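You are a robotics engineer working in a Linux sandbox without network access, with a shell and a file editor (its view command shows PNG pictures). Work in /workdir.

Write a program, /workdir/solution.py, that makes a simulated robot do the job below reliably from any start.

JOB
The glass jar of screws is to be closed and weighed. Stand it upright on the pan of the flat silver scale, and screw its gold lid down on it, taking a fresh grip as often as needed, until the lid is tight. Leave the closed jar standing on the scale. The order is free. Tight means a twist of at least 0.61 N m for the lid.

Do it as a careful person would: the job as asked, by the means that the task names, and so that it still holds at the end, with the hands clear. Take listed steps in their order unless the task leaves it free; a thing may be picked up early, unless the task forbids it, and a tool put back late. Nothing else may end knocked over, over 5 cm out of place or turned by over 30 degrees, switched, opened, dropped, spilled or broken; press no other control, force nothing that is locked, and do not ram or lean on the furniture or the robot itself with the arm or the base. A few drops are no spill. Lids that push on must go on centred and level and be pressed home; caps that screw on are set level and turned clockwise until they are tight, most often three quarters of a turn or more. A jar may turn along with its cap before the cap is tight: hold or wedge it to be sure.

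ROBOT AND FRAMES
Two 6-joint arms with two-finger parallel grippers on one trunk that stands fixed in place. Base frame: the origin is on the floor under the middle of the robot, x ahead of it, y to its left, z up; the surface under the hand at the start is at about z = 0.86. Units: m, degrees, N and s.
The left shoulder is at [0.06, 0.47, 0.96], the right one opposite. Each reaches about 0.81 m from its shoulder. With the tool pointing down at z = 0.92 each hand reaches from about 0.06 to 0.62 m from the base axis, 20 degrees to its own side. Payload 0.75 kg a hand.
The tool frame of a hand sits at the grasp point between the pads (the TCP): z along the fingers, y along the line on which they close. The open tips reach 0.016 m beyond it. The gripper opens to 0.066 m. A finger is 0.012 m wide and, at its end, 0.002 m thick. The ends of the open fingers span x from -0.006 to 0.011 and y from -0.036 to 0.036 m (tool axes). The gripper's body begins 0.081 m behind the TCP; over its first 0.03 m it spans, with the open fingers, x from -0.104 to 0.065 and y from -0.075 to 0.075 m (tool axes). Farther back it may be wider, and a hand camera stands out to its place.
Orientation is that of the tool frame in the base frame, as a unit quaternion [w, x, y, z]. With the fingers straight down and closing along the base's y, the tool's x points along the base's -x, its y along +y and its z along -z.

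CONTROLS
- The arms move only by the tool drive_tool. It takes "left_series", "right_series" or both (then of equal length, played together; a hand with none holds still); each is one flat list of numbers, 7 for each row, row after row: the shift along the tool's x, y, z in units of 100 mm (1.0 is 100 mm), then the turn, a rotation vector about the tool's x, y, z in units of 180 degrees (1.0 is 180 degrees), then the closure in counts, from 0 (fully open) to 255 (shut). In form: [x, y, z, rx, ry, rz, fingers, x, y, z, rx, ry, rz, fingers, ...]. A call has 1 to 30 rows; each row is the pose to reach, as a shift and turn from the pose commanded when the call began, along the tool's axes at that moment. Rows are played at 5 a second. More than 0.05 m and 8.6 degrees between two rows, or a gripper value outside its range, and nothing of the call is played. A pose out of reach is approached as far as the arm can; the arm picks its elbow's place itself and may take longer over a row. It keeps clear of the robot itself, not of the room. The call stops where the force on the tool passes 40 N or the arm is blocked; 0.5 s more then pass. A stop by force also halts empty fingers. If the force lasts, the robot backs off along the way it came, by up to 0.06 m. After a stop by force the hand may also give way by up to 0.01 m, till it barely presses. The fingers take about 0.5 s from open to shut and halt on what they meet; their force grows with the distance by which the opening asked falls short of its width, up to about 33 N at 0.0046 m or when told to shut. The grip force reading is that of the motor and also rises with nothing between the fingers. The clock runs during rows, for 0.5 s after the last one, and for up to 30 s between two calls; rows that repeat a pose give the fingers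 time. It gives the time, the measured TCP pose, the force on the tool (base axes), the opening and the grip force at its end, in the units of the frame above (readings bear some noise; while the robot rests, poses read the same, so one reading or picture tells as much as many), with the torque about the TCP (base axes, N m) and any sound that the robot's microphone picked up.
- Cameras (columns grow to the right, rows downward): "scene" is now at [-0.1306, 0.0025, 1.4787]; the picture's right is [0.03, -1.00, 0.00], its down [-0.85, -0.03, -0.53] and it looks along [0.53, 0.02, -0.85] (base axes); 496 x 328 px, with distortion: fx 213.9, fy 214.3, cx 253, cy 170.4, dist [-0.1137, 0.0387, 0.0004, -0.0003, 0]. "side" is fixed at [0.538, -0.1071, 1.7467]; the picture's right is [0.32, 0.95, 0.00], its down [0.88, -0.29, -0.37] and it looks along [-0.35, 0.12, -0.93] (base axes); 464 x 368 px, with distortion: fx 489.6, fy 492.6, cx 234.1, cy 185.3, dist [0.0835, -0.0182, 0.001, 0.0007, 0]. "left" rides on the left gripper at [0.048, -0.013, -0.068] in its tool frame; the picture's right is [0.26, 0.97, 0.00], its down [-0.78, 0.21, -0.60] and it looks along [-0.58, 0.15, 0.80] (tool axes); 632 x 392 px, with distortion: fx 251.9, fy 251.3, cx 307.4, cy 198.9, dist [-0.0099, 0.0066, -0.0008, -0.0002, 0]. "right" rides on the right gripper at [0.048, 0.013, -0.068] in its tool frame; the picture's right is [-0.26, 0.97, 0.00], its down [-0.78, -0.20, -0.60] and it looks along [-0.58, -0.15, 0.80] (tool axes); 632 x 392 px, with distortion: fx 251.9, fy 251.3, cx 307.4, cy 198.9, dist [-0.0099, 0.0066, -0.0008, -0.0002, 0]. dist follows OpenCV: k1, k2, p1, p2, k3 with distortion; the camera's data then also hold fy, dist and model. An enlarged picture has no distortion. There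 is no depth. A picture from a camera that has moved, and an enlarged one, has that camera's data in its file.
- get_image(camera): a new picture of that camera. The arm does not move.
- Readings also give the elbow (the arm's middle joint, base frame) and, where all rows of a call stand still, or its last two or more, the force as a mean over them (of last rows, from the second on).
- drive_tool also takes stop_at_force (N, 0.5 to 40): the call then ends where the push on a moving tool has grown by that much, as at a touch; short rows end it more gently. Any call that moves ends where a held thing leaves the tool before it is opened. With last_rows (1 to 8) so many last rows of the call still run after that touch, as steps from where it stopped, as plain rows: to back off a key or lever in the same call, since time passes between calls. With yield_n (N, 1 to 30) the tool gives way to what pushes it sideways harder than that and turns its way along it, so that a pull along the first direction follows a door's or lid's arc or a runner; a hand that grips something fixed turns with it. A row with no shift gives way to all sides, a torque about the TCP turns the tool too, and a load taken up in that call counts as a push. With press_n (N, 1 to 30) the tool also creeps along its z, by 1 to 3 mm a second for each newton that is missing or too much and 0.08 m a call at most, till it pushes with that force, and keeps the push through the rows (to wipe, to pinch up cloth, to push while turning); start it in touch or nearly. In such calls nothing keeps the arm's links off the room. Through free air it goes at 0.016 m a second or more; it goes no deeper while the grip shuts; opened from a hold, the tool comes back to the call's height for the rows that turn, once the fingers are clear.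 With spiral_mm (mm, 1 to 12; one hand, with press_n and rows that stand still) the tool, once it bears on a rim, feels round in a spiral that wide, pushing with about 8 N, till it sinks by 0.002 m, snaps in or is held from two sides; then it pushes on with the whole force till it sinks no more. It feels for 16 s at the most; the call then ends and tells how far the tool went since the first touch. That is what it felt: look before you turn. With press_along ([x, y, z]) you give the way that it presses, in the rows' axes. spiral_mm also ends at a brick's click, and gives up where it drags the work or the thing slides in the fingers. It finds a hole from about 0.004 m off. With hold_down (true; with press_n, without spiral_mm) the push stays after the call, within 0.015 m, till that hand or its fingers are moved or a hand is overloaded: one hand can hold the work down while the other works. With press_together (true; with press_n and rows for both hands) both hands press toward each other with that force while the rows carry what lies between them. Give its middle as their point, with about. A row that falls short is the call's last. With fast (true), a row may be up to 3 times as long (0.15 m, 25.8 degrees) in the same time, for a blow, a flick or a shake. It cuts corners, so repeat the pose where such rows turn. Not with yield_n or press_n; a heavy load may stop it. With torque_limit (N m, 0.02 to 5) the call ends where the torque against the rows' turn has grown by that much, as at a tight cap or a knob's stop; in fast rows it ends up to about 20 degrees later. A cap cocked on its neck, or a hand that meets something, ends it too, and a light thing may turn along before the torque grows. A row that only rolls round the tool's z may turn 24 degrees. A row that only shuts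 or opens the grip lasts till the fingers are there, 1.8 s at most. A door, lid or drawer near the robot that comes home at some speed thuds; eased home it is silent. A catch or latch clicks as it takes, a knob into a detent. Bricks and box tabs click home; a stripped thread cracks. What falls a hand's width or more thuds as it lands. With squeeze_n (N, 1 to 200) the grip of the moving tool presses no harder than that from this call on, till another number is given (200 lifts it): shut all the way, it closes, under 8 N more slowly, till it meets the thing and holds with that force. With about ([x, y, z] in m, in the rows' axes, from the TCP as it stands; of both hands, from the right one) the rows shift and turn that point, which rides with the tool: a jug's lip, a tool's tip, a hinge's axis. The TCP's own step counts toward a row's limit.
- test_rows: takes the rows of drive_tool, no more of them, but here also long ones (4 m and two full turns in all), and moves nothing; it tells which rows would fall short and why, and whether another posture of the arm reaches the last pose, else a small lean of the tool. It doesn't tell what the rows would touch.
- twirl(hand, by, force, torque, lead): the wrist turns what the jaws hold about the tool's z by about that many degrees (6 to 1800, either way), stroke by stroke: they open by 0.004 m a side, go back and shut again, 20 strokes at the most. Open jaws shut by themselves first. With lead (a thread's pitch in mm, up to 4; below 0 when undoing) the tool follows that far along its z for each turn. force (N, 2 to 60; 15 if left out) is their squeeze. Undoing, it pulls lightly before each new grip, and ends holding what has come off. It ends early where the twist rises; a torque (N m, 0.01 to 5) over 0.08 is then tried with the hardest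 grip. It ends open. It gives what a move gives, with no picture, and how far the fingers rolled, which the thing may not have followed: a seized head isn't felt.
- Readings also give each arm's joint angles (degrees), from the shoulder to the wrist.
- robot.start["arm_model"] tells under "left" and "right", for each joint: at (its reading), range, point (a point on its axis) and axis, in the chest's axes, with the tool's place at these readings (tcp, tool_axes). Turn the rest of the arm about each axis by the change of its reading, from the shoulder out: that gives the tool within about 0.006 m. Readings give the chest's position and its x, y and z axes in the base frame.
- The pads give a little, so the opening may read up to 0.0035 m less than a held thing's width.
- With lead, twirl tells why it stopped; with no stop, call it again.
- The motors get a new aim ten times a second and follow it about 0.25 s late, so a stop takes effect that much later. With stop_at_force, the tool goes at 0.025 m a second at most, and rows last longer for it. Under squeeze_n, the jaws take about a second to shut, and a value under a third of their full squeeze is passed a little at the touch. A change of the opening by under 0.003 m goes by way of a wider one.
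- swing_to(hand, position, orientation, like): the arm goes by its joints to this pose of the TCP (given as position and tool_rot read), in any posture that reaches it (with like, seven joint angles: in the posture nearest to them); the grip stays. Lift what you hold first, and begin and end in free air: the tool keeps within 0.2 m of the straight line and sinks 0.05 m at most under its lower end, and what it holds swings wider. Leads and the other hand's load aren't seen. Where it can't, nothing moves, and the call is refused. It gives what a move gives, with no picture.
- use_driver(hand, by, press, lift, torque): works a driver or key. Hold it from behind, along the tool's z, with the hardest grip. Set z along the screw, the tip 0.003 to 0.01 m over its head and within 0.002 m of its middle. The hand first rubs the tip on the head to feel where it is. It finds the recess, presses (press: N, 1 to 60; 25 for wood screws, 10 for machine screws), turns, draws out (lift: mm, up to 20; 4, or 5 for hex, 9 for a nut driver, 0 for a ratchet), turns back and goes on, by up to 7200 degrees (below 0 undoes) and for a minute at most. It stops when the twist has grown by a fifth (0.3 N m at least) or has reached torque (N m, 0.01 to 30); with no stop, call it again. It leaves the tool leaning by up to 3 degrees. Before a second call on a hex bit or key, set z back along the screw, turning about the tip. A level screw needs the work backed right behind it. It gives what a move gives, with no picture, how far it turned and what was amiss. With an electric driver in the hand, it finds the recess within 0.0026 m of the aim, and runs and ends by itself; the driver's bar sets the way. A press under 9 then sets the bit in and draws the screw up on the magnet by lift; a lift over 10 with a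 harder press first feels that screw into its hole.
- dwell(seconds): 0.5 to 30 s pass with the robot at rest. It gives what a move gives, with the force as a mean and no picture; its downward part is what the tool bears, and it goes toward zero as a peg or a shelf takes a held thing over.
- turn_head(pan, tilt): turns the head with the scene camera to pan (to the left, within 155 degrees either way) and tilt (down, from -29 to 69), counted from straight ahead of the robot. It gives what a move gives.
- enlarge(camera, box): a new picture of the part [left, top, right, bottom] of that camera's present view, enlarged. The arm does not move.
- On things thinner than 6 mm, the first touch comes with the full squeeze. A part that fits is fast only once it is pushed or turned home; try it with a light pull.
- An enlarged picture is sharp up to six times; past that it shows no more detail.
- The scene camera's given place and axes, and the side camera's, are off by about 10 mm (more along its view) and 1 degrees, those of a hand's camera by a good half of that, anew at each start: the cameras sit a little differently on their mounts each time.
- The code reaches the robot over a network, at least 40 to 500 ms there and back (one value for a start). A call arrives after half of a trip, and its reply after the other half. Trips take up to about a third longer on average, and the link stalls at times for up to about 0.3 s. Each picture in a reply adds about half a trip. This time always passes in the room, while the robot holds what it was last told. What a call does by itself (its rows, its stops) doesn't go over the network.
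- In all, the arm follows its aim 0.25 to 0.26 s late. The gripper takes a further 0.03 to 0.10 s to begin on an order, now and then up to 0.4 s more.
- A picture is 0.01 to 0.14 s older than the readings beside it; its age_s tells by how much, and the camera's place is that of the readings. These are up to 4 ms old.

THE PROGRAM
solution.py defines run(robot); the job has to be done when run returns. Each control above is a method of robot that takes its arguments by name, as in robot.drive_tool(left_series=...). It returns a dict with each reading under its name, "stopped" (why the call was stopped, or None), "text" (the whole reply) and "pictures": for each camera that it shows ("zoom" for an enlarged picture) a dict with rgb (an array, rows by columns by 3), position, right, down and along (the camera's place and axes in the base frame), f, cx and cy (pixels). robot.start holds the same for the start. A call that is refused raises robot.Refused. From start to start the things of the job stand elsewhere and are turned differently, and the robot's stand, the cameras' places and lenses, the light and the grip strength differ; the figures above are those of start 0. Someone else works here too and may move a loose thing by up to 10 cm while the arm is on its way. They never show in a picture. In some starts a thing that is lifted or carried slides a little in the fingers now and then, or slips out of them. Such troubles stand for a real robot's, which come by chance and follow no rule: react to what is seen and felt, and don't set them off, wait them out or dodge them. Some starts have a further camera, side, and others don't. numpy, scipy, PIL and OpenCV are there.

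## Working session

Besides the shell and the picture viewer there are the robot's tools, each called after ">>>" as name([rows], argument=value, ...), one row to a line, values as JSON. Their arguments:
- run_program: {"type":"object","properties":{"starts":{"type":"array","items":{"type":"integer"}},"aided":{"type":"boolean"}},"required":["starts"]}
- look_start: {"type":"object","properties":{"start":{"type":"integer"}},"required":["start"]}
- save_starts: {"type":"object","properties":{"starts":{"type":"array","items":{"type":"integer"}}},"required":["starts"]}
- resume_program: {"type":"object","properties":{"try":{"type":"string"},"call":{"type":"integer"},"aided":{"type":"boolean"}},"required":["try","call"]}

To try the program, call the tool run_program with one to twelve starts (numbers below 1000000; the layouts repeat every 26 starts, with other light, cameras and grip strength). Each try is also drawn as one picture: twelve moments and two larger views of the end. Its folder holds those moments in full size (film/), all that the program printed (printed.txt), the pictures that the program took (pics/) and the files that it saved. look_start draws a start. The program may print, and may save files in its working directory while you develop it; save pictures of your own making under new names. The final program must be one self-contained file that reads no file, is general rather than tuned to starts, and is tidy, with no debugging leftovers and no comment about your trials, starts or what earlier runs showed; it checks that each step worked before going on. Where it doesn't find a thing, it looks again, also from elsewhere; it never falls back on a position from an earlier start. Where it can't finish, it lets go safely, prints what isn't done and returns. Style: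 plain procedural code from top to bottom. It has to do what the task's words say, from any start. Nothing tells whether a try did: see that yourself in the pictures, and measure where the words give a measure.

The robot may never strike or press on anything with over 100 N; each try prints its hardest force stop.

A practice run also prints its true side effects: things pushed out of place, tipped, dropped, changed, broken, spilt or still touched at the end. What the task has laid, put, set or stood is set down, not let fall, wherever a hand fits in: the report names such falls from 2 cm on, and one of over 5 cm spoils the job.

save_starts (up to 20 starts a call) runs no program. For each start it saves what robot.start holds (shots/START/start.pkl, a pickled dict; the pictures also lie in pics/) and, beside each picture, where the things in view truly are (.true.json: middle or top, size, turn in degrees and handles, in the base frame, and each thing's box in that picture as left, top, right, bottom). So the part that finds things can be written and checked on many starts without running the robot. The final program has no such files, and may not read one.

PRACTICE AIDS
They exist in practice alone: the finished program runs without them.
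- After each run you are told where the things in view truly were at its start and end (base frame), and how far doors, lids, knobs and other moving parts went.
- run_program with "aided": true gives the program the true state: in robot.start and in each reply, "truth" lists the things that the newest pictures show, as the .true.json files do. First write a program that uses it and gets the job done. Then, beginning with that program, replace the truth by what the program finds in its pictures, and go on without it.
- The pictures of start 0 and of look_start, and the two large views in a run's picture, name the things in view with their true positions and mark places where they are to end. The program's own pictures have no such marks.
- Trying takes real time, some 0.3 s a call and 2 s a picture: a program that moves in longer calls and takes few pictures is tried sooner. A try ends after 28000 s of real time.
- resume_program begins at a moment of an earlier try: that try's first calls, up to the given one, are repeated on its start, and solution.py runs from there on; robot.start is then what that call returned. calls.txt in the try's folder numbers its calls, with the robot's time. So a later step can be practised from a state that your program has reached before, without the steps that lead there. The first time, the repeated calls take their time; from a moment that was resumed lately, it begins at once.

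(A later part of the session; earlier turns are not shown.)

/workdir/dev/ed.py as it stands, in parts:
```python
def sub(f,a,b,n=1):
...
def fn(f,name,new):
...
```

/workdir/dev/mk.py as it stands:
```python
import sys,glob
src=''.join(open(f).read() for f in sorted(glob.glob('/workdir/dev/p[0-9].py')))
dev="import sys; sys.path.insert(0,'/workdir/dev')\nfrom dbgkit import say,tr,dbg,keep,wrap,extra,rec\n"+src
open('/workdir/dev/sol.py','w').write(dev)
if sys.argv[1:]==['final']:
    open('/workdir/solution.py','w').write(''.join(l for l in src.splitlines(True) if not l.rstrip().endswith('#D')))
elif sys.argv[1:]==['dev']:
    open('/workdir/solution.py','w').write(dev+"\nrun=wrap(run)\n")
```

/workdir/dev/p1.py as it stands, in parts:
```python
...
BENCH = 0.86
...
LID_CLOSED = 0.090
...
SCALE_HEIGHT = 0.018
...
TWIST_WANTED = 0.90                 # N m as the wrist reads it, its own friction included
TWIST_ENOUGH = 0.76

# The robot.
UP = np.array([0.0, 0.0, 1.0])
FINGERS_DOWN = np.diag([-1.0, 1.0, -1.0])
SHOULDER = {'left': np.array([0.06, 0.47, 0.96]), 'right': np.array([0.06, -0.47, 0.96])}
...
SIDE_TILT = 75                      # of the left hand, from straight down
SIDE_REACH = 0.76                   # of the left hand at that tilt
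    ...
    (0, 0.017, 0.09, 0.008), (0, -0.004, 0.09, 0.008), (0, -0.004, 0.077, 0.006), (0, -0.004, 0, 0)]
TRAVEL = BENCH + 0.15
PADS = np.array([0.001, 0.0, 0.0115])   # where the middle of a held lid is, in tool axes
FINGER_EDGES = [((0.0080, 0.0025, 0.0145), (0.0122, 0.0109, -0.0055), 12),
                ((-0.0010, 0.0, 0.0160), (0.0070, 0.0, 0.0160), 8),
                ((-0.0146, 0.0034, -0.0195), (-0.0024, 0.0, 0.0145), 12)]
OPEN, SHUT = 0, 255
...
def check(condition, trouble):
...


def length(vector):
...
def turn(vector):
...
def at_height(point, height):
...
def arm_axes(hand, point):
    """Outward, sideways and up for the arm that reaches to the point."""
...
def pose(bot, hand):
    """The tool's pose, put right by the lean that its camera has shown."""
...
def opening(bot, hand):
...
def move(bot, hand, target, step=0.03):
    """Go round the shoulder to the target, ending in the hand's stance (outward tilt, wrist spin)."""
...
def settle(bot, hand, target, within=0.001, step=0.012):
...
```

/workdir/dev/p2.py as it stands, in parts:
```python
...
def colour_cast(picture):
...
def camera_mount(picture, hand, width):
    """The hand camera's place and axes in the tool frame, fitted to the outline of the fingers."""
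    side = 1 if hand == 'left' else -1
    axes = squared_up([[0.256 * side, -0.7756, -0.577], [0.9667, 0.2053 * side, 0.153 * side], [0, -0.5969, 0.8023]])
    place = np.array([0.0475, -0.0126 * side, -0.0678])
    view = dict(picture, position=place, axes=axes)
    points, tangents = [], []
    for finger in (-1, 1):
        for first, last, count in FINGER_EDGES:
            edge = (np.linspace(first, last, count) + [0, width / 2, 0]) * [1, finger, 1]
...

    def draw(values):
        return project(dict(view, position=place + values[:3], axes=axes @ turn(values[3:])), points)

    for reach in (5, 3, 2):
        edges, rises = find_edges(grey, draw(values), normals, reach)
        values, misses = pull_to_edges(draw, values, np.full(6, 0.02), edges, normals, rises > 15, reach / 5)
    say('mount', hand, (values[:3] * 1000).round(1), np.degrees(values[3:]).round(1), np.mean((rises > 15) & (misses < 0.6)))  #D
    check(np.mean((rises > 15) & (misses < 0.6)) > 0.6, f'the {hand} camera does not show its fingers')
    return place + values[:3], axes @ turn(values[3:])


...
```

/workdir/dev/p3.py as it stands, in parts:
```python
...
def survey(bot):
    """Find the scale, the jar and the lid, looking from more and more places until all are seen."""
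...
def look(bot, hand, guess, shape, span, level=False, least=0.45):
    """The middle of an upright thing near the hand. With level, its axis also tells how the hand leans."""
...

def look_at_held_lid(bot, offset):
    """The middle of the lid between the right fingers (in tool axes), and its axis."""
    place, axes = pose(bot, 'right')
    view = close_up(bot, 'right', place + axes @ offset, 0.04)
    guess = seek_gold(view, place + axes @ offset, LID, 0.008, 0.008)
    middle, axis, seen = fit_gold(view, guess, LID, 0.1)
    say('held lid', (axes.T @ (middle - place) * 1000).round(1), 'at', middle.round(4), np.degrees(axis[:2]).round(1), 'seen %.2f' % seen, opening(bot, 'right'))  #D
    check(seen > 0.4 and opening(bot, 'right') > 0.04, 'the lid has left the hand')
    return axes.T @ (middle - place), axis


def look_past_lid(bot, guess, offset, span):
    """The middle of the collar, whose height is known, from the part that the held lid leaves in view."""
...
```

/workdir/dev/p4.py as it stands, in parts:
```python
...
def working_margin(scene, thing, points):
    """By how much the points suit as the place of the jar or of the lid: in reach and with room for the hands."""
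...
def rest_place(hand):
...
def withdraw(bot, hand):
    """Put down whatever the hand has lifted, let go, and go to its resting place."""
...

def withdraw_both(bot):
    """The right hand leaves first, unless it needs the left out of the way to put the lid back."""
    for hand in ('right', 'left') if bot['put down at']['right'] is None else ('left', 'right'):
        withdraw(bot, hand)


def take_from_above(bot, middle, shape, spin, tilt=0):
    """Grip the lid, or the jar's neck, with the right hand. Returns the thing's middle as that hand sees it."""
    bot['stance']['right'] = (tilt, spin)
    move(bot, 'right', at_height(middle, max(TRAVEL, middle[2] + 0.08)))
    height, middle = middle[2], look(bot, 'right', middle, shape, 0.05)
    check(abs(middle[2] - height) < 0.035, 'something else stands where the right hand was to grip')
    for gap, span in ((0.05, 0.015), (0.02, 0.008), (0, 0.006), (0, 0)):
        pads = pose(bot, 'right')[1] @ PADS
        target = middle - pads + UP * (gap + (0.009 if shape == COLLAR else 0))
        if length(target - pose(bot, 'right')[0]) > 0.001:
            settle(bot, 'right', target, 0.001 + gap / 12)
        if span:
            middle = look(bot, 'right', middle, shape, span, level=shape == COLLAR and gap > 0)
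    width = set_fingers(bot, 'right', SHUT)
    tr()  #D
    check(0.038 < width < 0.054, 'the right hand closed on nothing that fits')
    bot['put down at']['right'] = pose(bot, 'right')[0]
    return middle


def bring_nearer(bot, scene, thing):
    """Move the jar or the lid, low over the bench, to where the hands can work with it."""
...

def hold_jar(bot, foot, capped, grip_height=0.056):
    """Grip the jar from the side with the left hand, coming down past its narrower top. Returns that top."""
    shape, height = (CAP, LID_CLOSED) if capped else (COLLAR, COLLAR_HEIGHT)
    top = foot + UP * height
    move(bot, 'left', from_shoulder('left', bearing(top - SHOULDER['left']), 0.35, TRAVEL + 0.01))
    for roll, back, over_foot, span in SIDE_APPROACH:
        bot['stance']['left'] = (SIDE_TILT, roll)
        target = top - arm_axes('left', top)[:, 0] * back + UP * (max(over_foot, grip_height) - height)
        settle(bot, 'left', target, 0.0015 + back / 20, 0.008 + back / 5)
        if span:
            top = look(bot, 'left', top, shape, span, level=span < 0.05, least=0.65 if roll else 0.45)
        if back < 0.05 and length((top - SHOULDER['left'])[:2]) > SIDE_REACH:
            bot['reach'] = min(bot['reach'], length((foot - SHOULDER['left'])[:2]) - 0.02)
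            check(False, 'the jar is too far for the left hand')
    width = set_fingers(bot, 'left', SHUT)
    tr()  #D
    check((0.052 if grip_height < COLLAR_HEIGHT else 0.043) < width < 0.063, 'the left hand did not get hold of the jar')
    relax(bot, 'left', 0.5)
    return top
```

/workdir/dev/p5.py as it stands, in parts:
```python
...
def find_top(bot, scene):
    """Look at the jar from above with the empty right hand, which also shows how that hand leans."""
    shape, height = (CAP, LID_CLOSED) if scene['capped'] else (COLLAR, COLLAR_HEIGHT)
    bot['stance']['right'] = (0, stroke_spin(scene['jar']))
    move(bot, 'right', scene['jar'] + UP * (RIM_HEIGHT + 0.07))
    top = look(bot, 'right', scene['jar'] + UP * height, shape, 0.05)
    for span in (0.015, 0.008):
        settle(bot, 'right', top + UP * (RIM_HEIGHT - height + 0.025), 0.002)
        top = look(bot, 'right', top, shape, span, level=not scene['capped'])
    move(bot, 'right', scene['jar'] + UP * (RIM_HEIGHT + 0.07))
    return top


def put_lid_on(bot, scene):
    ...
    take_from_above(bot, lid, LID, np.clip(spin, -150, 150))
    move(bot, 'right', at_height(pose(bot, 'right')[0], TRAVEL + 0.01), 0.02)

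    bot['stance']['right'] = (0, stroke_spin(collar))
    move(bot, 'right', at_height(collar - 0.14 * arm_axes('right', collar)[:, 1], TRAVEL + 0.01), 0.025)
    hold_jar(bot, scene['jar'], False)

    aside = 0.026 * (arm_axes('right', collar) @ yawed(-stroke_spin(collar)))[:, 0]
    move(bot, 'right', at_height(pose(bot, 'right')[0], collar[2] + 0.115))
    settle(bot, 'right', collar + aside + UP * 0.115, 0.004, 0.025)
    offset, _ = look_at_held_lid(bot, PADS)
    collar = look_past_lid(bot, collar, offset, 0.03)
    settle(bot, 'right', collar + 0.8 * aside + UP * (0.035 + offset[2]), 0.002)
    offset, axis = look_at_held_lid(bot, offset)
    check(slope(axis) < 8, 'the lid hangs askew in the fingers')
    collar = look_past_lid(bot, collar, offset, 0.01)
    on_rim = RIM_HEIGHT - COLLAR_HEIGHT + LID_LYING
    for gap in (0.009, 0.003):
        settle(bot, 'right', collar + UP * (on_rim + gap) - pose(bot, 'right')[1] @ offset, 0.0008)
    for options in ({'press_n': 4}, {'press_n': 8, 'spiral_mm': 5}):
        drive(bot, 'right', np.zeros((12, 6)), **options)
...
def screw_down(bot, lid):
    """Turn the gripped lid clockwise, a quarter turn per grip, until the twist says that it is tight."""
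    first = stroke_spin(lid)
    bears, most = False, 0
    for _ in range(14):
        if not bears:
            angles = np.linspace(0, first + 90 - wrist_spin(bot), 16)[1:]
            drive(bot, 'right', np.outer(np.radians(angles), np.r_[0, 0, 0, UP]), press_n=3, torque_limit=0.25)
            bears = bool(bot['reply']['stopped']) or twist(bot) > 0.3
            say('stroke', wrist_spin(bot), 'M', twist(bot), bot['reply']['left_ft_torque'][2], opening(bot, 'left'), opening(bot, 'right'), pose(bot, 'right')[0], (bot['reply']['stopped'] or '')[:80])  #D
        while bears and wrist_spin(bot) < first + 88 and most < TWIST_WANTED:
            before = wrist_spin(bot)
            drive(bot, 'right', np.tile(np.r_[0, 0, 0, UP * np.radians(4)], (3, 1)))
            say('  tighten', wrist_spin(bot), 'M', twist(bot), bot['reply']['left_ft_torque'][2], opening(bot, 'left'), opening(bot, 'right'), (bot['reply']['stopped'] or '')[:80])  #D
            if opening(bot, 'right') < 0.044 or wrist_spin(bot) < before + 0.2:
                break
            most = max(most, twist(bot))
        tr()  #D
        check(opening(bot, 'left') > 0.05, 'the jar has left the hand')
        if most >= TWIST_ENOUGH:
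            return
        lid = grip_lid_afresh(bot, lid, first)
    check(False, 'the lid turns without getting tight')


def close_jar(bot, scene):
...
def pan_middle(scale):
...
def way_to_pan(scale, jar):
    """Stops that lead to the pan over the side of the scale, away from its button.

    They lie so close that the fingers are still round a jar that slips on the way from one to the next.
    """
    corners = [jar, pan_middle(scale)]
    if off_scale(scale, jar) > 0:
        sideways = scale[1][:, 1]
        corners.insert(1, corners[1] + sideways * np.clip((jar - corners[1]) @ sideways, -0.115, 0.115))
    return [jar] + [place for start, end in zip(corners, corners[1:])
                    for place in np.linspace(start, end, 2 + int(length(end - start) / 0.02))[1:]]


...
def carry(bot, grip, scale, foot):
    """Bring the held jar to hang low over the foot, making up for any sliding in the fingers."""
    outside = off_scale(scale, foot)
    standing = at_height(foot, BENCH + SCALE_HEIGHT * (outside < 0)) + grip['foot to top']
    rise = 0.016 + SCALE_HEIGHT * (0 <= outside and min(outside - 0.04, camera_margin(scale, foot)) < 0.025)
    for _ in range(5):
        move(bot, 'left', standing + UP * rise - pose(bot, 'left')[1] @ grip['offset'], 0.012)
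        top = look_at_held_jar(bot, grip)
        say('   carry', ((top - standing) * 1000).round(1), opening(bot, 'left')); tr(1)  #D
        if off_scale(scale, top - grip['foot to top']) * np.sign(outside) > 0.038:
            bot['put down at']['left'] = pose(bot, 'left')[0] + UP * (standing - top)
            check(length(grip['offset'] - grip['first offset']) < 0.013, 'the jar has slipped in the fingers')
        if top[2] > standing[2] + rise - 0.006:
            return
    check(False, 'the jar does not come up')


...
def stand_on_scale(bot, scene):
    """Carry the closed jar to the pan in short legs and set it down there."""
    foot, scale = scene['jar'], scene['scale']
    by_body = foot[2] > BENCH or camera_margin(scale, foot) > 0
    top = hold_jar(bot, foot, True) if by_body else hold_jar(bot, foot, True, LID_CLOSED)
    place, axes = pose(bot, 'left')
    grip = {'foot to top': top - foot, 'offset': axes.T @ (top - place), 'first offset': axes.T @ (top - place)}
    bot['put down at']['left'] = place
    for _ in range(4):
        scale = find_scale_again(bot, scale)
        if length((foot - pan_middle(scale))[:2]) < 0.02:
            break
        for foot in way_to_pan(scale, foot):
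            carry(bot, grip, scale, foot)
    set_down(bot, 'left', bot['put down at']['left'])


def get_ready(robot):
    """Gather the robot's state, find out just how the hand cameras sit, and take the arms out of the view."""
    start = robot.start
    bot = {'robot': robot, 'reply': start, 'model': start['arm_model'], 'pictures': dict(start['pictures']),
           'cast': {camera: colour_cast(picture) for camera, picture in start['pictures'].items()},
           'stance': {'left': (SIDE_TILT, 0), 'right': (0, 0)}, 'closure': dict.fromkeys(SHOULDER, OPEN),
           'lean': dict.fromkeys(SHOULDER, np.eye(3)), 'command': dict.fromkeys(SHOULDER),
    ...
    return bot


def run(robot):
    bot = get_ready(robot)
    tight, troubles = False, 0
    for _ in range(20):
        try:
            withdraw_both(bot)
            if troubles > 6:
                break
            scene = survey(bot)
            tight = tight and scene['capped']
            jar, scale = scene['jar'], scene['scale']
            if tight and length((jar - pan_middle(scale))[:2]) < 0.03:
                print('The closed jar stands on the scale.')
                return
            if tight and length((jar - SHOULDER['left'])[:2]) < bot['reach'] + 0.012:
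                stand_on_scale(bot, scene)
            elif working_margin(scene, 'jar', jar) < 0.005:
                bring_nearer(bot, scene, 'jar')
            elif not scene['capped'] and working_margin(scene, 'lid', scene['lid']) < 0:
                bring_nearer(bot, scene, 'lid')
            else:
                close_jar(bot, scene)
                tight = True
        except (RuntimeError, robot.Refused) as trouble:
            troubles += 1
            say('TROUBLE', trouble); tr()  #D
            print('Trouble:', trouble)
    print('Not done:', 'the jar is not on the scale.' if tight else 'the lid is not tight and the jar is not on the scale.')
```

```bash
cd /workdir/dev && cat > e7.py <<'E'
from ed import *
sub('p1.py','TRAVEL = BENCH + 0.15\n','''TRAVEL = BENCH + 0.15
HOLD_HEIGHT = 0.056                 # of the left hand's grip over the jar's foot
CARRY_HEIGHT = 0.049                # so low that the fingers stay round a jar that slips
''')
sub('p1.py','TWIST_ENOUGH = 0.76\n','TWIST_ENOUGH = 0.76                 # where the grips slip before that\n')
sub('p3.py','def look_at_held_lid(','''def check_in_place(bot, hand, expected, found):
    """A thing that the hand finds well off its surveyed place counts as moved, until a new survey bears it out."""
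    off, doubted = found - expected, bot['doubted'][hand]
    if min(length(off[:2]), length((off - doubted)[:2]) + 0.01) > 0.033:
        bot['doubted'][hand] = off
        check(False, f'the {hand} hand finds things {100 * length(off):.0f} cm from where they were seen')


def look_at_held_lid(''')
sub('p4.py','''    height, middle = middle[2], look(bot, 'right', middle, shape, 0.05)
    check(abs(middle[2] - height) < 0.035, 'something else stands where the right hand was to grip')
''','''    expected, middle = middle, look(bot, 'right', middle, shape, 0.05)
    check(abs(middle[2] - expected[2]) < 0.035, 'something else stands where the right hand was to grip')
    check_in_place(bot, 'right', expected, middle)
''')
sub('p4.py','def hold_jar(bot, foot, capped, grip_height=0.056):','def hold_jar(bot, foot, capped, grip_height=HOLD_HEIGHT):')
sub('p4.py',"""least=0.65 if roll else 0.45)
""","""least=0.65 if roll else 0.45)
        if roll:
            check_in_place(bot, 'left', foot + UP * height, top)
""")
fn('p4.py','withdraw_both','''
def withdraw_both(bot):
    """The right hand leaves first, unless it needs the left out of the way to put the lid back."""
    laden = bot['put down at']['right'] is not None
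    if laden and bot['closure']['left'] != OPEN and pose(bot, 'right')[0][2] < TRAVEL:
        move(bot, 'right', at_height(pose(bot, 'right')[0], TRAVEL + 0.01), 0.008)
    for hand in ('left', 'right') if laden else ('right', 'left'):
        withdraw(bot, hand)
''')
sub('p5.py',"""    top = look(bot, 'right', scene['jar'] + UP * height, shape, 0.05)
""","""    top = look(bot, 'right', scene['jar'] + UP * height, shape, 0.05)
    check_in_place(bot, 'right', scene['jar'] + UP * height, top)
""")
sub('p5.py',"""    move(bot, 'right', at_height(pose(bot, 'right')[0], collar[2] + 0.115))
    settle(bot, 'right', collar + aside + UP * 0.115, 0.004, 0.025)
    offset, _ = look_at_held_lid(bot, PADS)
    collar = look_past_lid(bot, collar, offset, 0.03)
""","""    move(bot, 'right', at_height(pose(bot, 'right')[0], collar[2] + 0.12))
    settle(bot, 'right', collar + aside + UP * 0.12, 0.004, 0.025)
    offset, _ = look_at_held_lid(bot, PADS)
    collar = look_past_lid(bot, collar, offset, 0.045)
""")
sub('p5.py','''    bears, most = False, 0
    for _ in range(14):
        if not bears:''','''    bears, most = False, 0
    for _ in range(14):
        enough = TWIST_ENOUGH if bears else TWIST_WANTED
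        if not bears:''')
sub('p5.py','if most >= TWIST_ENOUGH:','if most >= enough:')
sub('p5.py','2 + int(length(end - start) / 0.02))','2 + int(length(end - start) / 0.016))')
sub('p5.py','rise = 0.016 + SCALE_HEIGHT','rise = 0.012 + SCALE_HEIGHT')
sub('p5.py','if top[2] > standing[2] + rise - 0.006:','if top[2] > standing[2] + rise - 0.004:')
sub('p5.py',"top = hold_jar(bot, foot, True) if by_body else hold_jar(bot, foot, True, LID_CLOSED)","top = hold_jar(bot, foot, True, CARRY_HEIGHT if by_body else LID_CLOSED)")
sub('p2.py','"""The hand camera\'s place and axes in the tool frame, fitted to the outline of the fingers."""','"""The hand camera\'s place and axes in the tool frame, fitted to the outline of the fingers; or None."""')
sub('p2.py',"""    check(np.mean((rises > 15) & (misses < 0.6)) > 0.6, f'the {hand} camera does not show its fingers')
    return place + values[:3], axes @ turn(values[3:])
""","""    seen = np.mean((rises > 15) & (misses < 0.6))
    return (place + values[:3], axes @ turn(values[3:])) if seen > 0.6 else None
""")
fn('p5.py','get_ready','''
def first_state(robot):
    """What the program keeps track of about the robot."""
    start = robot.start
    return {'robot': robot, 'reply': start, 'model': start['arm_model'], 'pictures': dict(start['pictures']),
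            'cast': {camera: colour_cast(picture) for camera, picture in start['pictures'].items()},
            'mount': {hand: camera_mount(start['pictures'][hand], hand, start[hand + '_gripper_width']) for hand in SHOULDER},
            'stance': {'left': (SIDE_TILT, 0), 'right': (0, 0)}, 'closure': dict.fromkeys(SHOULDER, OPEN),
            'lean': dict.fromkeys(SHOULDER, np.eye(3)), 'command': dict.fromkeys(SHOULDER),
            'put down at': dict.fromkeys(SHOULDER), 'doubted': dict.fromkeys(SHOULDER, np.zeros(3)),
            'reach': SIDE_REACH - 0.02}


def get_ready(bot):
    """Take the arms out of the view, the left with its wrist bent for gripping from the side."""
    robot, place = bot['robot'], rest_place('left')
    axes = arm_axes('left', place) @ turn([0, -np.radians(SIDE_TILT), 0]) @ FINGERS_DOWN
    move(bot, 'right', rest_place('right'))
    bot['reply'] = robot.swing_to(hand='left', position=place.tolist(), like=[20, -15, 0, 147, 0, -30, 0],
                                  orientation=np.roll(Rotation.from_matrix(axes).as_quat(), 1).tolist())
    check(not bot['reply']['stopped'], 'the left arm does not get to its resting place')
    for hand in SHOULDER:
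        if not bot['mount'][hand]:
            bot['mount'][hand] = camera_mount(robot.get_image(camera=hand)['pictures'][hand], hand, opening(bot, hand))
        check(bot['mount'][hand], f'the {hand} camera does not show its fingers')
''')
fn('p5.py','run','''
def run(robot):
    bot = first_state(robot)
    ready, tight, troubles = False, False, 0
    for stage in range(40):
        try:
            if not ready:
                get_ready(bot)
                ready = True
            withdraw_both(bot)
            if troubles > 12 or stage > 30:
                break
            scene = survey(bot)
            tight = tight and scene['capped']
            jar, scale = scene['jar'], scene['scale']
            if tight and length((jar - pan_middle(scale))[:2]) < 0.03:
                print('The closed jar stands on the scale.')
                return
            if tight and length((jar - SHOULDER['left'])[:2]) < bot['reach'] + 0.012:
                stand_on_scale(bot, scene)
            elif working_margin(scene, 'jar', jar) < 0.005:
                bring_nearer(bot, scene, 'jar')
            elif not scene['capped'] and working_margin(scene, 'lid', scene['lid']) < 0:
                bring_nearer(bot, scene, 'lid')
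            else:
                close_jar(bot, scene)
                tight = True
        except (RuntimeError, robot.Refused) as trouble:
            troubles += 1
            say('TROUBLE', trouble); tr()  #D
            print('Trouble:', trouble)
    print('Not done:', 'the jar is not on the scale.' if tight else 'the lid is not tight and the jar is not on the scale.')
''')
E
python3 e7.py && python3 mk.py dev && python3 -c "import sol" && tail -c 200 p5.py | od -c | tail -3; grep -h mount /workdir/runs/01[3-9]*/out.txt | awk '{print $NF}' | sort -n | head -5
```

```text
0000260       i   s       n   o   t       o   n       t   h   e       s
0000300   c   a   l   e   .   '   )  \n
0000310
command
command
command
command
command
```

>>> run_program(starts=[13,35,43,100,101,102], aided=true)

```text
start 13: the program ran to its end; ended at 515 s after 315 calls; force stops 0; side effects: none; picture: runs/021_start13/film.png
truly, at the start (base frame, m): screw jar middle [0.425, -0.046, 0.906], turned -157.0 degrees; kitchen scale pan top [0.418, 0.1, 0.878], turned -90.0 degrees; kitchen scale tare button middle [0.314, 0.045, 0.879], slid to -0.0 (shut 0.0, open 0.002); lid middle [0.3, -0.07, 0.867], turned -90.0 degrees; kitchen scale middle [0.4, 0.1, 0.869], turned -90.0 degrees; test card middle [0.31, 0.275, 0.86], turned 0.0 degrees; label roll middle [0.6, 0.0, 0.886], turned -90.0 degrees; rubber stamp middle [0.6, 0.26, 0.899], turned -80.0 degrees; relay socket middle [0.618, -0.355, 0.869], turned -89.0 degrees; relay socket middle [0.637, -0.361, 0.885], turned -50.0 degrees; short rail clamp middle [0.595, -0.403, 0.866], turned -81.0 degrees
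truly, at the end (base frame, m): screw jar middle [0.428, 0.108, 0.924], turned -148.0 degrees; kitchen scale pan top [0.418, 0.1, 0.878], turned -90.0 degrees; microfibre cloth middle [0.412, 0.498, 0.863], its own corners [[0.287, 0.626, 0.863], [0.282, 0.382, 0.864], [0.529, 0.376, 0.863], [0.533, 0.619, 0.864]], 100% lying open; test card middle [0.31, 0.275, 0.86], turned 0.0 degrees; rubber stamp middle [0.6, 0.26, 0.899], turned -80.0 degrees; lid middle [0.428, 0.108, 0.967], turned 5.0 degrees; dryer heat dial middle [0.731, 0.4, 0.986], turned to -50.0 degrees (shut -50.0, open 50.0); ink pad middle [0.685, 0.27, 0.866], turned -90.0 degrees; dryer heat switch middle [0.726, 0.4, 0.915], turned to -25.0 degrees (shut -25.0, open 25.0); kitchen scale middle [0.4, 0.1, 0.869], turned -90.0 degrees; dryer door middle [0.729, 0.548, 0.988], turned to 0.0 degrees (shut 0.0, open 110.0); printer power switch middle [0.707, 0.124, 0.945], turned to -25.0 degrees (shut -25.0, open 25.0); kitchen scale tare button middle [0.314, 0.045, 0.879], slid to -0.0 (shut 0.0, open 0.002); long rail clamp middle [0.593, -0.43, 0.866], turned -90.0 degrees; short rail clamp middle [0.595, -0.403, 0.866], turned -81.0 degrees; grey terminal block with a red wire middle [0.594, -0.499, 0.864], turned -90.0 degrees
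truly, parts that move: kitchen scale tare button slides from 0 (shut) to 2 (open) mm: -0 at the start, -0 to -0 on the way, -0 at the end; dryer heat switch turns from -25 (shut) to 25 (open) degrees: -25 at the start, -25 to -25 on the way, -25 at the end; dryer door turns from 0 (shut) to 110 (open) degrees: 0 at the start, 0 to 0 on the way, 0 at the end; printer power switch turns from -25 (shut) to 25 (open) degrees: -25 at the start, -25 to -25 on the way, -25 at the end; dryer heat dial turns from -50 (shut) to 50 (open) degrees: -50 at the start, -50 to -50 on the way, -50 at the end; print key slides from 0 (shut) to 4 (open) mm: -0 at the start, -0 to -0 on the way, -0 at the end; printer lid turns from 0 (shut) to 105 (open) degrees: -0 at the start, -0 to -0 on the way, -0 at the end
Trouble: the left hand finds things 4 cm from where they were seen
The closed jar stands on the scale.

start 35: the program ran to its end; ended at 518 s after 296 calls; force stops 37, the hardest at 40 N; side effects: screw jar is still touched; picture: runs/021_start35/film.png
truly, at the start (base frame, m): screw jar middle [0.412, -0.213, 0.906], turned -66.0 degrees; kitchen scale pan top [0.418, 0.1, 0.878], turned -90.0 degrees; microfibre cloth middle [0.412, 0.498, 0.863], its own corners [[0.287, 0.626, 0.863], [0.282, 0.382, 0.864], [0.529, 0.376, 0.863], [0.533, 0.619, 0.864]], 100% lying open; lid middle [0.3, -0.07, 0.867], turned -90.0 degrees; test card middle [0.31, 0.275, 0.86], turned 0.0 degrees; dryer door middle [0.73, 0.547, 0.988], turned to 0.0 degrees (shut 0.0, open 110.0); short rail clamp middle [0.595, -0.403, 0.866], turned -81.0 degrees; dryer heat dial middle [0.731, 0.4, 0.986], turned to -50.0 degrees (shut -50.0, open 50.0); relay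 socket middle [0.618, -0.355, 0.869], turned -89.0 degrees; rubber stamp middle [0.6, 0.26, 0.899], turned -80.0 degrees; relay socket middle [0.637, -0.362, 0.885], turned -50.0 degrees; long rail clamp middle [0.593, -0.43, 0.866], turned -90.0 degrees; relay socket middle [0.632, -0.423, 0.885], turned -70.0 degrees; relay socket middle [0.667, -0.363, 0.897], turned -106.0 degrees; dryer heat switch middle [0.726, 0.4, 0.915], turned to -25.0 degrees (shut -25.0, open 25.0); relay socket middle [0.644, -0.439, 0.899], turned 117.0 degrees
truly, at the end (base frame, m): screw jar middle [0.304, -0.169, 0.91], turned -62.0 degrees; kitchen scale pan top [0.418, 0.1, 0.878], turned -90.0 degrees; lid middle [0.304, -0.167, 0.952], turned 48.0 degrees; kitchen scale tare button middle [0.314, 0.045, 0.879], slid to -0.0 (shut 0.0, open 0.002); kitchen scale middle [0.4, 0.1, 0.869], turned -90.0 degrees; label roll middle [0.6, 0.0, 0.886], turned -90.0 degrees; relay socket middle [0.618, -0.355, 0.869], turned -89.0 degrees; short rail clamp middle [0.595, -0.403, 0.866], turned -81.0 degrees; long rail clamp middle [0.593, -0.43, 0.866], turned -90.0 degrees; relay socket middle [0.637, -0.362, 0.885], turned -50.0 degrees; grey terminal block with a red wire middle [0.594, -0.499, 0.864], turned -90.0 degrees; relay socket middle [0.632, -0.423, 0.885], turned -70.0 degrees; relay socket middle [0.644, -0.439, 0.899], turned 117.0 degrees; relay socket middle [0.63, -0.419, 0.869], turned -67.0 degrees; relay socket middle [0.668, -0.354, 0.869], turned -89.0 degrees; relay socket middle [0.667, -0.363, 0.897], turned -106.0 degrees
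truly, parts that move: dryer door turns from 0 (shut) to 110 (open) degrees: 0 at the start, 0 to 0 on the way, 0 at the end; dryer heat dial turns from -50 (shut) to 50 (open) degrees: -50 at the start, -50 to -50 on the way, -50 at the end; dryer heat switch turns from -25 (shut) to 25 (open) degrees: -25 at the start, -25 to -25 on the way, -25 at the end; kitchen scale tare button slides from 0 (shut) to 2 (open) mm: -0 at the start, -0 to -0 on the way, -0 at the end; print key slides from 0 (shut) to 4 (open) mm: -0 at the start, -0 to -0 on the way, -0 at the end; grey push button cap slides from 0 (shut) to 5 (open) mm: -0 at the start, -0 to -0 on the way, -0 at the end
d: stopped in row 10 (left hand): the force on the tool passed its limit at 40 N (the readings are from after the stop); the commanded pose is now the measured one
Trouble: the left arm stopped: stopped in row 8 (left hand): the force on the tool passed its limit at 40 N (the readings are from after the stop); the commanded pose is now the measured one
Trouble: the left arm stopped: stopped in row 10 (left hand): the force on the tool passed its limit at 40 N (the readings are from after the stop); the commanded pose is now the measured one
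Trouble: the left arm stopped: stopped in row 8 (left hand): the force on the tool passed its limit at 40 N (the readings are from after the stop); the commanded pose is now the measured one
Trouble: the left arm stopped: stopped in row 8 (left hand): the force on the tool passed its limit at 40 N (the readings are from after the stop); the commanded pose is now the measured one
Trouble: the left arm stopped: stopped in row 11 (left hand): the force on the tool passed its limit at 40 N (the readings are from after the stop); the commanded pose is now the measured one
Trouble: the left arm stopped: stopped in row 8 (left hand): the force on the tool passed its limit at 40 N (the readings are from after the stop); the commanded pose is now the measured one
Trouble: the left arm stopped: stopped in row 8 (left hand): the force on the tool passed its limit at 40 N (the readings are from after the stop); the commanded pose is now the measured one
Trouble: the left arm stopped: stopped in row 11 (left hand): the force on the tool passed its limit at 40 N (the readings are from after the stop); the commanded pose is now the measured one
Trouble: the left arm stopped: stopped in row 8 (left hand): the force on the tool passed its limit at 40 N (the readings are from after the stop); the commanded pose is now the measured one
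Trouble: the left arm stopped: stopped in row 10 (left hand): the force on the tool passed its limit at 40 N (the readings are from after the stop); the commanded pose is now the measured one
Trouble: the left arm stopped: stopped in row 10 (left hand): the force on the tool passed its limit at 40 N (the readings are from after the stop); the commanded pose is now the measured one
Trouble: the left arm stopped: stopped in row 8 (left hand): the force on the tool passed its limit at 40 N (the readings are from after the stop); the commanded pose is now the measured one
Not done: the jar is not on the scale.

start 43: the program ran to its end; ended at 371 s after 254 calls; force stops 0; side effects: none; picture: runs/021_start43/film.png
truly, at the start (base frame, m): screw jar middle [0.485, -0.031, 0.906], turned -140.0 degrees; kitchen scale pan top [0.418, 0.15, 0.878], turned -90.0 degrees; kitchen scale tare button middle [0.314, 0.095, 0.879], slid to -0.0 (shut 0.0, open 0.002); lid middle [0.3, -0.02, 0.867], turned -90.0 degrees; kitchen scale middle [0.4, 0.15, 0.869], turned -90.0 degrees; test card middle [0.31, 0.325, 0.86], turned 0.0 degrees; label roll middle [0.6, 0.05, 0.886], turned -90.0 degrees; rubber stamp middle [0.6, 0.31, 0.899], turned -80.0 degrees
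truly, at the end (base frame, m): screw jar middle [0.42, 0.149, 0.924], turned -127.0 degrees; kitchen scale pan top [0.418, 0.15, 0.878], turned -90.0 degrees; lid middle [0.42, 0.149, 0.967], turned -56.0 degrees; test card middle [0.31, 0.325, 0.86], turned 0.0 degrees; rubber stamp middle [0.6, 0.31, 0.899], turned -80.0 degrees; kitchen scale middle [0.4, 0.15, 0.869], turned -90.0 degrees; microfibre cloth middle [0.412, 0.548, 0.863], its own corners [[0.287, 0.676, 0.863], [0.282, 0.432, 0.864], [0.529, 0.426, 0.863], [0.533, 0.669, 0.864]], 100% lying open; ink pad middle [0.685, 0.32, 0.866], turned -90.0 degrees; kitchen scale tare button middle [0.314, 0.095, 0.879], slid to -0.0 (shut 0.0, open 0.002); printer power switch middle [0.707, 0.174, 0.945], turned to -25.0 degrees (shut -25.0, open 25.0); dryer heat dial middle [0.731, 0.45, 0.986], turned to -50.0 degrees (shut -50.0, open 50.0); dryer heat switch middle [0.726, 0.45, 0.915], turned to -25.0 degrees (shut -25.0, open 25.0); label roll middle [0.6, 0.05, 0.886], turned -90.0 degrees; print key middle [0.712, 0.11, 0.935], slid to -0.0 (shut 0.0, open 0.004); long rail clamp middle [0.593, -0.38, 0.866], turned -90.0 degrees; grey terminal block with a red wire middle [0.594, -0.449, 0.864], turned -90.0 degrees
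truly, parts that move: kitchen scale tare button slides from 0 (shut) to 2 (open) mm: -0 at the start, -0 to -0 on the way, -0 at the end; printer power switch turns from -25 (shut) to 25 (open) degrees: -25 at the start, -25 to -25 on the way, -25 at the end; dryer heat dial turns from -50 (shut) to 50 (open) degrees: -50 at the start, -50 to -50 on the way, -50 at the end; dryer heat switch turns from -25 (shut) to 25 (open) degrees: -25 at the start, -25 to -25 on the way, -25 at the end; print key slides from 0 (shut) to 4 (open) mm: -0 at the start, -0 to -0 on the way, -0 at the end; dryer door turns from 0 (shut) to 110 (open) degrees: 0 at the start, 0 to 0 on the way, 0 at the end; printer lid turns from 0 (shut) to 105 (open) degrees: -0 at the start, -0 to -0 on the way, -0 at the end
The closed jar stands on the scale.

start 100: the program ran to its end; ended at 300 s after 229 calls; force stops 0; side effects: none; picture: runs/021_start100/film.png
truly, at the start (base frame, m): screw jar middle [0.396, -0.151, 0.906], turned -104.0 degrees; kitchen scale pan top [0.418, 0.1, 0.878], turned -90.0 degrees; kitchen scale tare button middle [0.314, 0.045, 0.879], slid to -0.0 (shut 0.0, open 0.002); lid middle [0.3, -0.07, 0.867], turned -90.0 degrees; kitchen scale middle [0.4, 0.1, 0.869], turned -90.0 degrees; test card middle [0.31, 0.275, 0.86], turned 0.0 degrees; label roll middle [0.6, 0.0, 0.886], turned -90.0 degrees; short rail clamp middle [0.595, -0.403, 0.866], turned -81.0 degrees; relay socket middle [0.618, -0.355, 0.869], turned -89.0 degrees; relay socket middle [0.637, -0.362, 0.885], turned -50.0 degrees; long rail clamp middle [0.593, -0.43, 0.866], turned -90.0 degrees; relay socket middle [0.632, -0.423, 0.885], turned -70.0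 degrees; rubber stamp middle [0.6, 0.26, 0.899], turned -80.0 degrees; relay socket middle [0.667, -0.363, 0.897], turned -106.0 degrees; relay socket middle [0.644, -0.439, 0.899], turned 117.0 degrees; relay socket middle [0.63, -0.419, 0.869], turned -67.0 degrees
truly, at the end (base frame, m): screw jar middle [0.416, 0.101, 0.924], turned -91.0 degrees; kitchen scale pan top [0.418, 0.1, 0.878], turned -90.0 degrees; test card middle [0.31, 0.275, 0.86], turned 0.0 degrees; rubber stamp middle [0.6, 0.26, 0.899], turned -80.0 degrees; lid middle [0.416, 0.101, 0.967], turned 34.0 degrees; microfibre cloth middle [0.412, 0.498, 0.863], its own corners [[0.287, 0.626, 0.863], [0.282, 0.382, 0.864], [0.529, 0.376, 0.863], [0.533, 0.619, 0.864]], 100% lying open; kitchen scale middle [0.4, 0.1, 0.869], turned -90.0 degrees; ink pad middle [0.685, 0.27, 0.866], turned -90.0 degrees; dryer heat dial middle [0.731, 0.4, 0.986], turned to -50.0 degrees (shut -50.0, open 50.0); kitchen scale tare button middle [0.314, 0.045, 0.879], slid to -0.0 (shut 0.0, open 0.002); printer power switch middle [0.707, 0.124, 0.945], turned to -25.0 degrees (shut -25.0, open 25.0); dryer door middle [0.73, 0.547, 0.988], turned to 0.0 degrees (shut 0.0, open 110.0); long rail clamp middle [0.593, -0.43, 0.866], turned -90.0 degrees; short rail clamp middle [0.595, -0.403, 0.866], turned -81.0 degrees; grey terminal block with a red wire middle [0.594, -0.499, 0.864], turned -90.0 degrees; label roll middle [0.6, 0.0, 0.886], turned -90.0 degrees
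truly, parts that move: kitchen scale tare button slides from 0 (shut) to 2 (open) mm: -0 at the start, -0 to -0 on the way, -0 at the end; dryer heat dial turns from -50 (shut) to 50 (open) degrees: -50 at the start, -50 to -50 on the way, -50 at the end; printer power switch turns from -25 (shut) to 25 (open) degrees: -25 at the start, -25 to -25 on the way, -25 at the end; dryer door turns from 0 (shut) to 110 (open) degrees: 0 at the start, 0 to 0 on the way, 0 at the end; print key slides from 0 (shut) to 4 (open) mm: -0 at the start, -0 to -0 on the way, -0 at the end; printer lid turns from 0 (shut) to 105 (open) degrees: -0 at the start, -0 to -0 on the way, -0 at the end; grey push button cap slides from 0 (shut) to 5 (open) mm: -0 at the start, -0 to -0 on the way, -0 at the end
The closed jar stands on the scale.

start 101: the program ran to its end; ended at 1206 s after 790 calls; force stops 0; side effects: none; picture: runs/021_start101/film.png
truly, at the start (base frame, m): screw jar middle [0.327, -0.185, 0.906], turned -163.0 degrees; kitchen scale pan top [0.418, 0.1, 0.878], turned -90.0 degrees; kitchen scale tare button middle [0.314, 0.045, 0.879], slid to -0.0 (shut 0.0, open 0.002); lid middle [0.3, -0.07, 0.867], turned -90.0 degrees; kitchen scale middle [0.4, 0.1, 0.869], turned -90.0 degrees; test card middle [0.31, 0.275, 0.86], turned 0.0 degrees; label roll middle [0.6, 0.0, 0.886], turned -90.0 degrees; short rail clamp middle [0.595, -0.403, 0.866], turned -81.0 degrees; relay socket middle [0.618, -0.355, 0.869], turned -89.0 degrees; long rail clamp middle [0.593, -0.43, 0.866], turned -90.0 degrees; relay socket middle [0.637, -0.361, 0.885], turned -50.0 degrees; rubber stamp middle [0.6, 0.26, 0.899], turned -80.0 degrees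; relay socket middle [0.632, -0.423, 0.885], turned -70.0 degrees; relay socket middle [0.644, -0.439, 0.899], turned 117.0 degrees; relay socket middle [0.667, -0.363, 0.897], turned -106.0 degrees; relay socket middle [0.63, -0.419, 0.869], turned -67.0 degrees
truly, at the end (base frame, m): screw jar middle [0.334, -0.194, 0.906], turned -163.0 degrees; kitchen scale pan top [0.418, 0.1, 0.878], turned -90.0 degrees; test card middle [0.31, 0.275, 0.86], turned 0.0 degrees; rubber stamp middle [0.6, 0.26, 0.899], turned -80.0 degrees; microfibre cloth middle [0.412, 0.498, 0.863], its own corners [[0.287, 0.626, 0.863], [0.282, 0.382, 0.864], [0.529, 0.376, 0.863], [0.533, 0.619, 0.864]], 100% lying open; kitchen scale middle [0.4, 0.1, 0.869], turned -90.0 degrees; lid middle [0.334, -0.194, 0.949], turned 47.0 degrees; ink pad middle [0.685, 0.27, 0.866], turned -90.0 degrees; dryer heat dial middle [0.731, 0.4, 0.986], turned to -50.0 degrees (shut -50.0, open 50.0); dryer heat switch middle [0.726, 0.4, 0.915], turned to -25.0 degrees (shut -25.0, open 25.0); kitchen scale tare button middle [0.314, 0.045, 0.879], slid to -0.0 (shut 0.0, open 0.002); printer power switch middle [0.707, 0.124, 0.945], turned to -25.0 degrees (shut -25.0, open 25.0); dryer door middle [0.729, 0.548, 0.988], turned to 0.0 degrees (shut 0.0, open 110.0); long rail clamp middle [0.593, -0.43, 0.866], turned -90.0 degrees; short rail clamp middle [0.595, -0.403, 0.866], turned -81.0 degrees; grey terminal block with a red wire middle [0.594, -0.499, 0.864], turned -90.0 degrees
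truly, parts that move: kitchen scale tare button slides from 0 (shut) to 2 (open) mm: -0 at the start, -0 to -0 on the way, -0 at the end; dryer heat dial turns from -50 (shut) to 50 (open) degrees: -50 at the start, -50 to -50 on the way, -50 at the end; dryer heat switch turns from -25 (shut) to 25 (open) degrees: -25 at the start, -25 to -25 on the way, -25 at the end; printer power switch turns from -25 (shut) to 25 (open) degrees: -25 at the start, -25 to -25 on the way, -25 at the end; dryer door turns from 0 (shut) to 110 (open) degrees: 0 at the start, 0 to 0 on the way, 0 at the end; print key slides from 0 (shut) to 4 (open) mm: -0 at the start, -0 to -0 on the way, -0 at the end; printer lid turns from 0 (shut) to 105 (open) degrees: -0 at the start, -0 to -0 on the way, -0 at the end; grey push button cap slides from 0 (shut) to 5 (open) mm: -0 at the start, -0 to -0 on the way, -0 at the end
Trouble: the left hand does not find the jar where it was
Trouble: the jar has slipped in the fingers
Trouble: the jar has slipped in the fingers
Trouble: the jar has slipped in the fingers
Trouble: the left hand does not find the jar where it was
Trouble: the jar has slipped in the fingers
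Trouble: the left hand does not find the jar where it was
Trouble: the jar has slipped in the fingers
Trouble: the jar has slipped in the fingers
Trouble: the left hand does not find the jar where it was
Trouble: the jar has slipped in the fingers
Trouble: the jar has slipped in the fingers
Trouble: the left hand does not find the jar where it was
Not done: the jar is not on the scale.

start 102: the program ran to its end; ended at 397 s after 273 calls; force stops 0; side effects: none; picture: runs/021_start102/film.png
truly, at the start (base frame, m): screw jar middle [0.287, -0.241, 0.906], turned 74.0 degrees; kitchen scale pan top [0.418, 0.1, 0.878], turned -90.0 degrees; microfibre cloth middle [0.412, 0.498, 0.863], its own corners [[0.287, 0.626, 0.863], [0.282, 0.382, 0.864], [0.529, 0.376, 0.863], [0.533, 0.619, 0.864]], 100% lying open; test card middle [0.31, 0.275, 0.86], turned 0.0 degrees; lid middle [0.3, -0.07, 0.867], turned -90.0 degrees; dryer door middle [0.73, 0.547, 0.988], turned to 0.0 degrees (shut 0.0, open 110.0); dryer heat dial middle [0.731, 0.4, 0.986], turned to -50.0 degrees (shut -50.0, open 50.0); rubber stamp middle [0.6, 0.26, 0.899], turned -80.0 degrees; short rail clamp middle [0.595, -0.403, 0.866], turned -81.0 degrees; dryer heat switch middle [0.726, 0.4, 0.915], turned to -25.0 degrees (shut -25.0, open 25.0); long rail clamp middle [0.593, -0.43, 0.866], turned -90.0 degrees; relay socket middle [0.618, -0.355, 0.869], turned -89.0 degrees; relay socket middle [0.637, -0.362, 0.885], turned -50.0 degrees; relay socket middle [0.632, -0.423, 0.885], turned -70.0 degrees; relay socket middle [0.644, -0.439, 0.899], turned 117.0 degrees; relay socket middle [0.63, -0.419, 0.869], turned -67.0 degrees
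truly, at the end (base frame, m): screw jar middle [0.416, 0.102, 0.924], turned 100.0 degrees; kitchen scale pan top [0.418, 0.1, 0.878], turned -90.0 degrees; test card middle [0.31, 0.275, 0.86], turned 0.0 degrees; rubber stamp middle [0.6, 0.26, 0.899], turned -80.0 degrees; lid middle [0.416, 0.102, 0.967], turned 10.0 degrees; microfibre cloth middle [0.412, 0.498, 0.863], its own corners [[0.287, 0.626, 0.863], [0.282, 0.382, 0.864], [0.529, 0.376, 0.863], [0.533, 0.619, 0.864]], 100% lying open; kitchen scale middle [0.4, 0.1, 0.869], turned -90.0 degrees; ink pad middle [0.685, 0.27, 0.866], turned -90.0 degrees; dryer heat dial middle [0.731, 0.4, 0.986], turned to -50.0 degrees (shut -50.0, open 50.0); dryer heat switch middle [0.726, 0.4, 0.915], turned to -25.0 degrees (shut -25.0, open 25.0); kitchen scale tare button middle [0.314, 0.045, 0.879], slid to -0.0 (shut 0.0, open 0.002); dryer door middle [0.73, 0.547, 0.988], turned to 0.0 degrees (shut 0.0, open 110.0); long rail clamp middle [0.593, -0.43, 0.866], turned -90.0 degrees; short rail clamp middle [0.595, -0.403, 0.866], turned -81.0 degrees; grey terminal block with a red wire middle [0.594, -0.499, 0.864], turned -90.0 degrees; label roll middle [0.6, 0.0, 0.886], turned -90.0 degrees
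truly, parts that move: dryer door turns from 0 (shut) to 110 (open) degrees: 0 at the start, 0 to 0 on the way, 0 at the end; dryer heat dial turns from -50 (shut) to 50 (open) degrees: -50 at the start, -50 to -50 on the way, -50 at the end; dryer heat switch turns from -25 (shut) to 25 (open) degrees: -25 at the start, -25 to -25 on the way, -25 at the end; kitchen scale tare button slides from 0 (shut) to 2 (open) mm: -0 at the start, -0 to -0 on the way, -0 at the end; print key slides from 0 (shut) to 4 (open) mm: -0 at the start, -0 to -0 on the way, -0 at the end; printer lid turns from 0 (shut) to 105 (open) degrees: -0 at the start, -0 to -0 on the way, -0 at the end; grey push button cap slides from 0 (shut) to 5 (open) mm: -0 at the start, -0 to -0 on the way, -0 at the end; printer power switch turns from -25 (shut) to 25 (open) degrees: -25 at the start, -25 to -25 on the way, -25 at the end
The closed jar stands on the scale.
```

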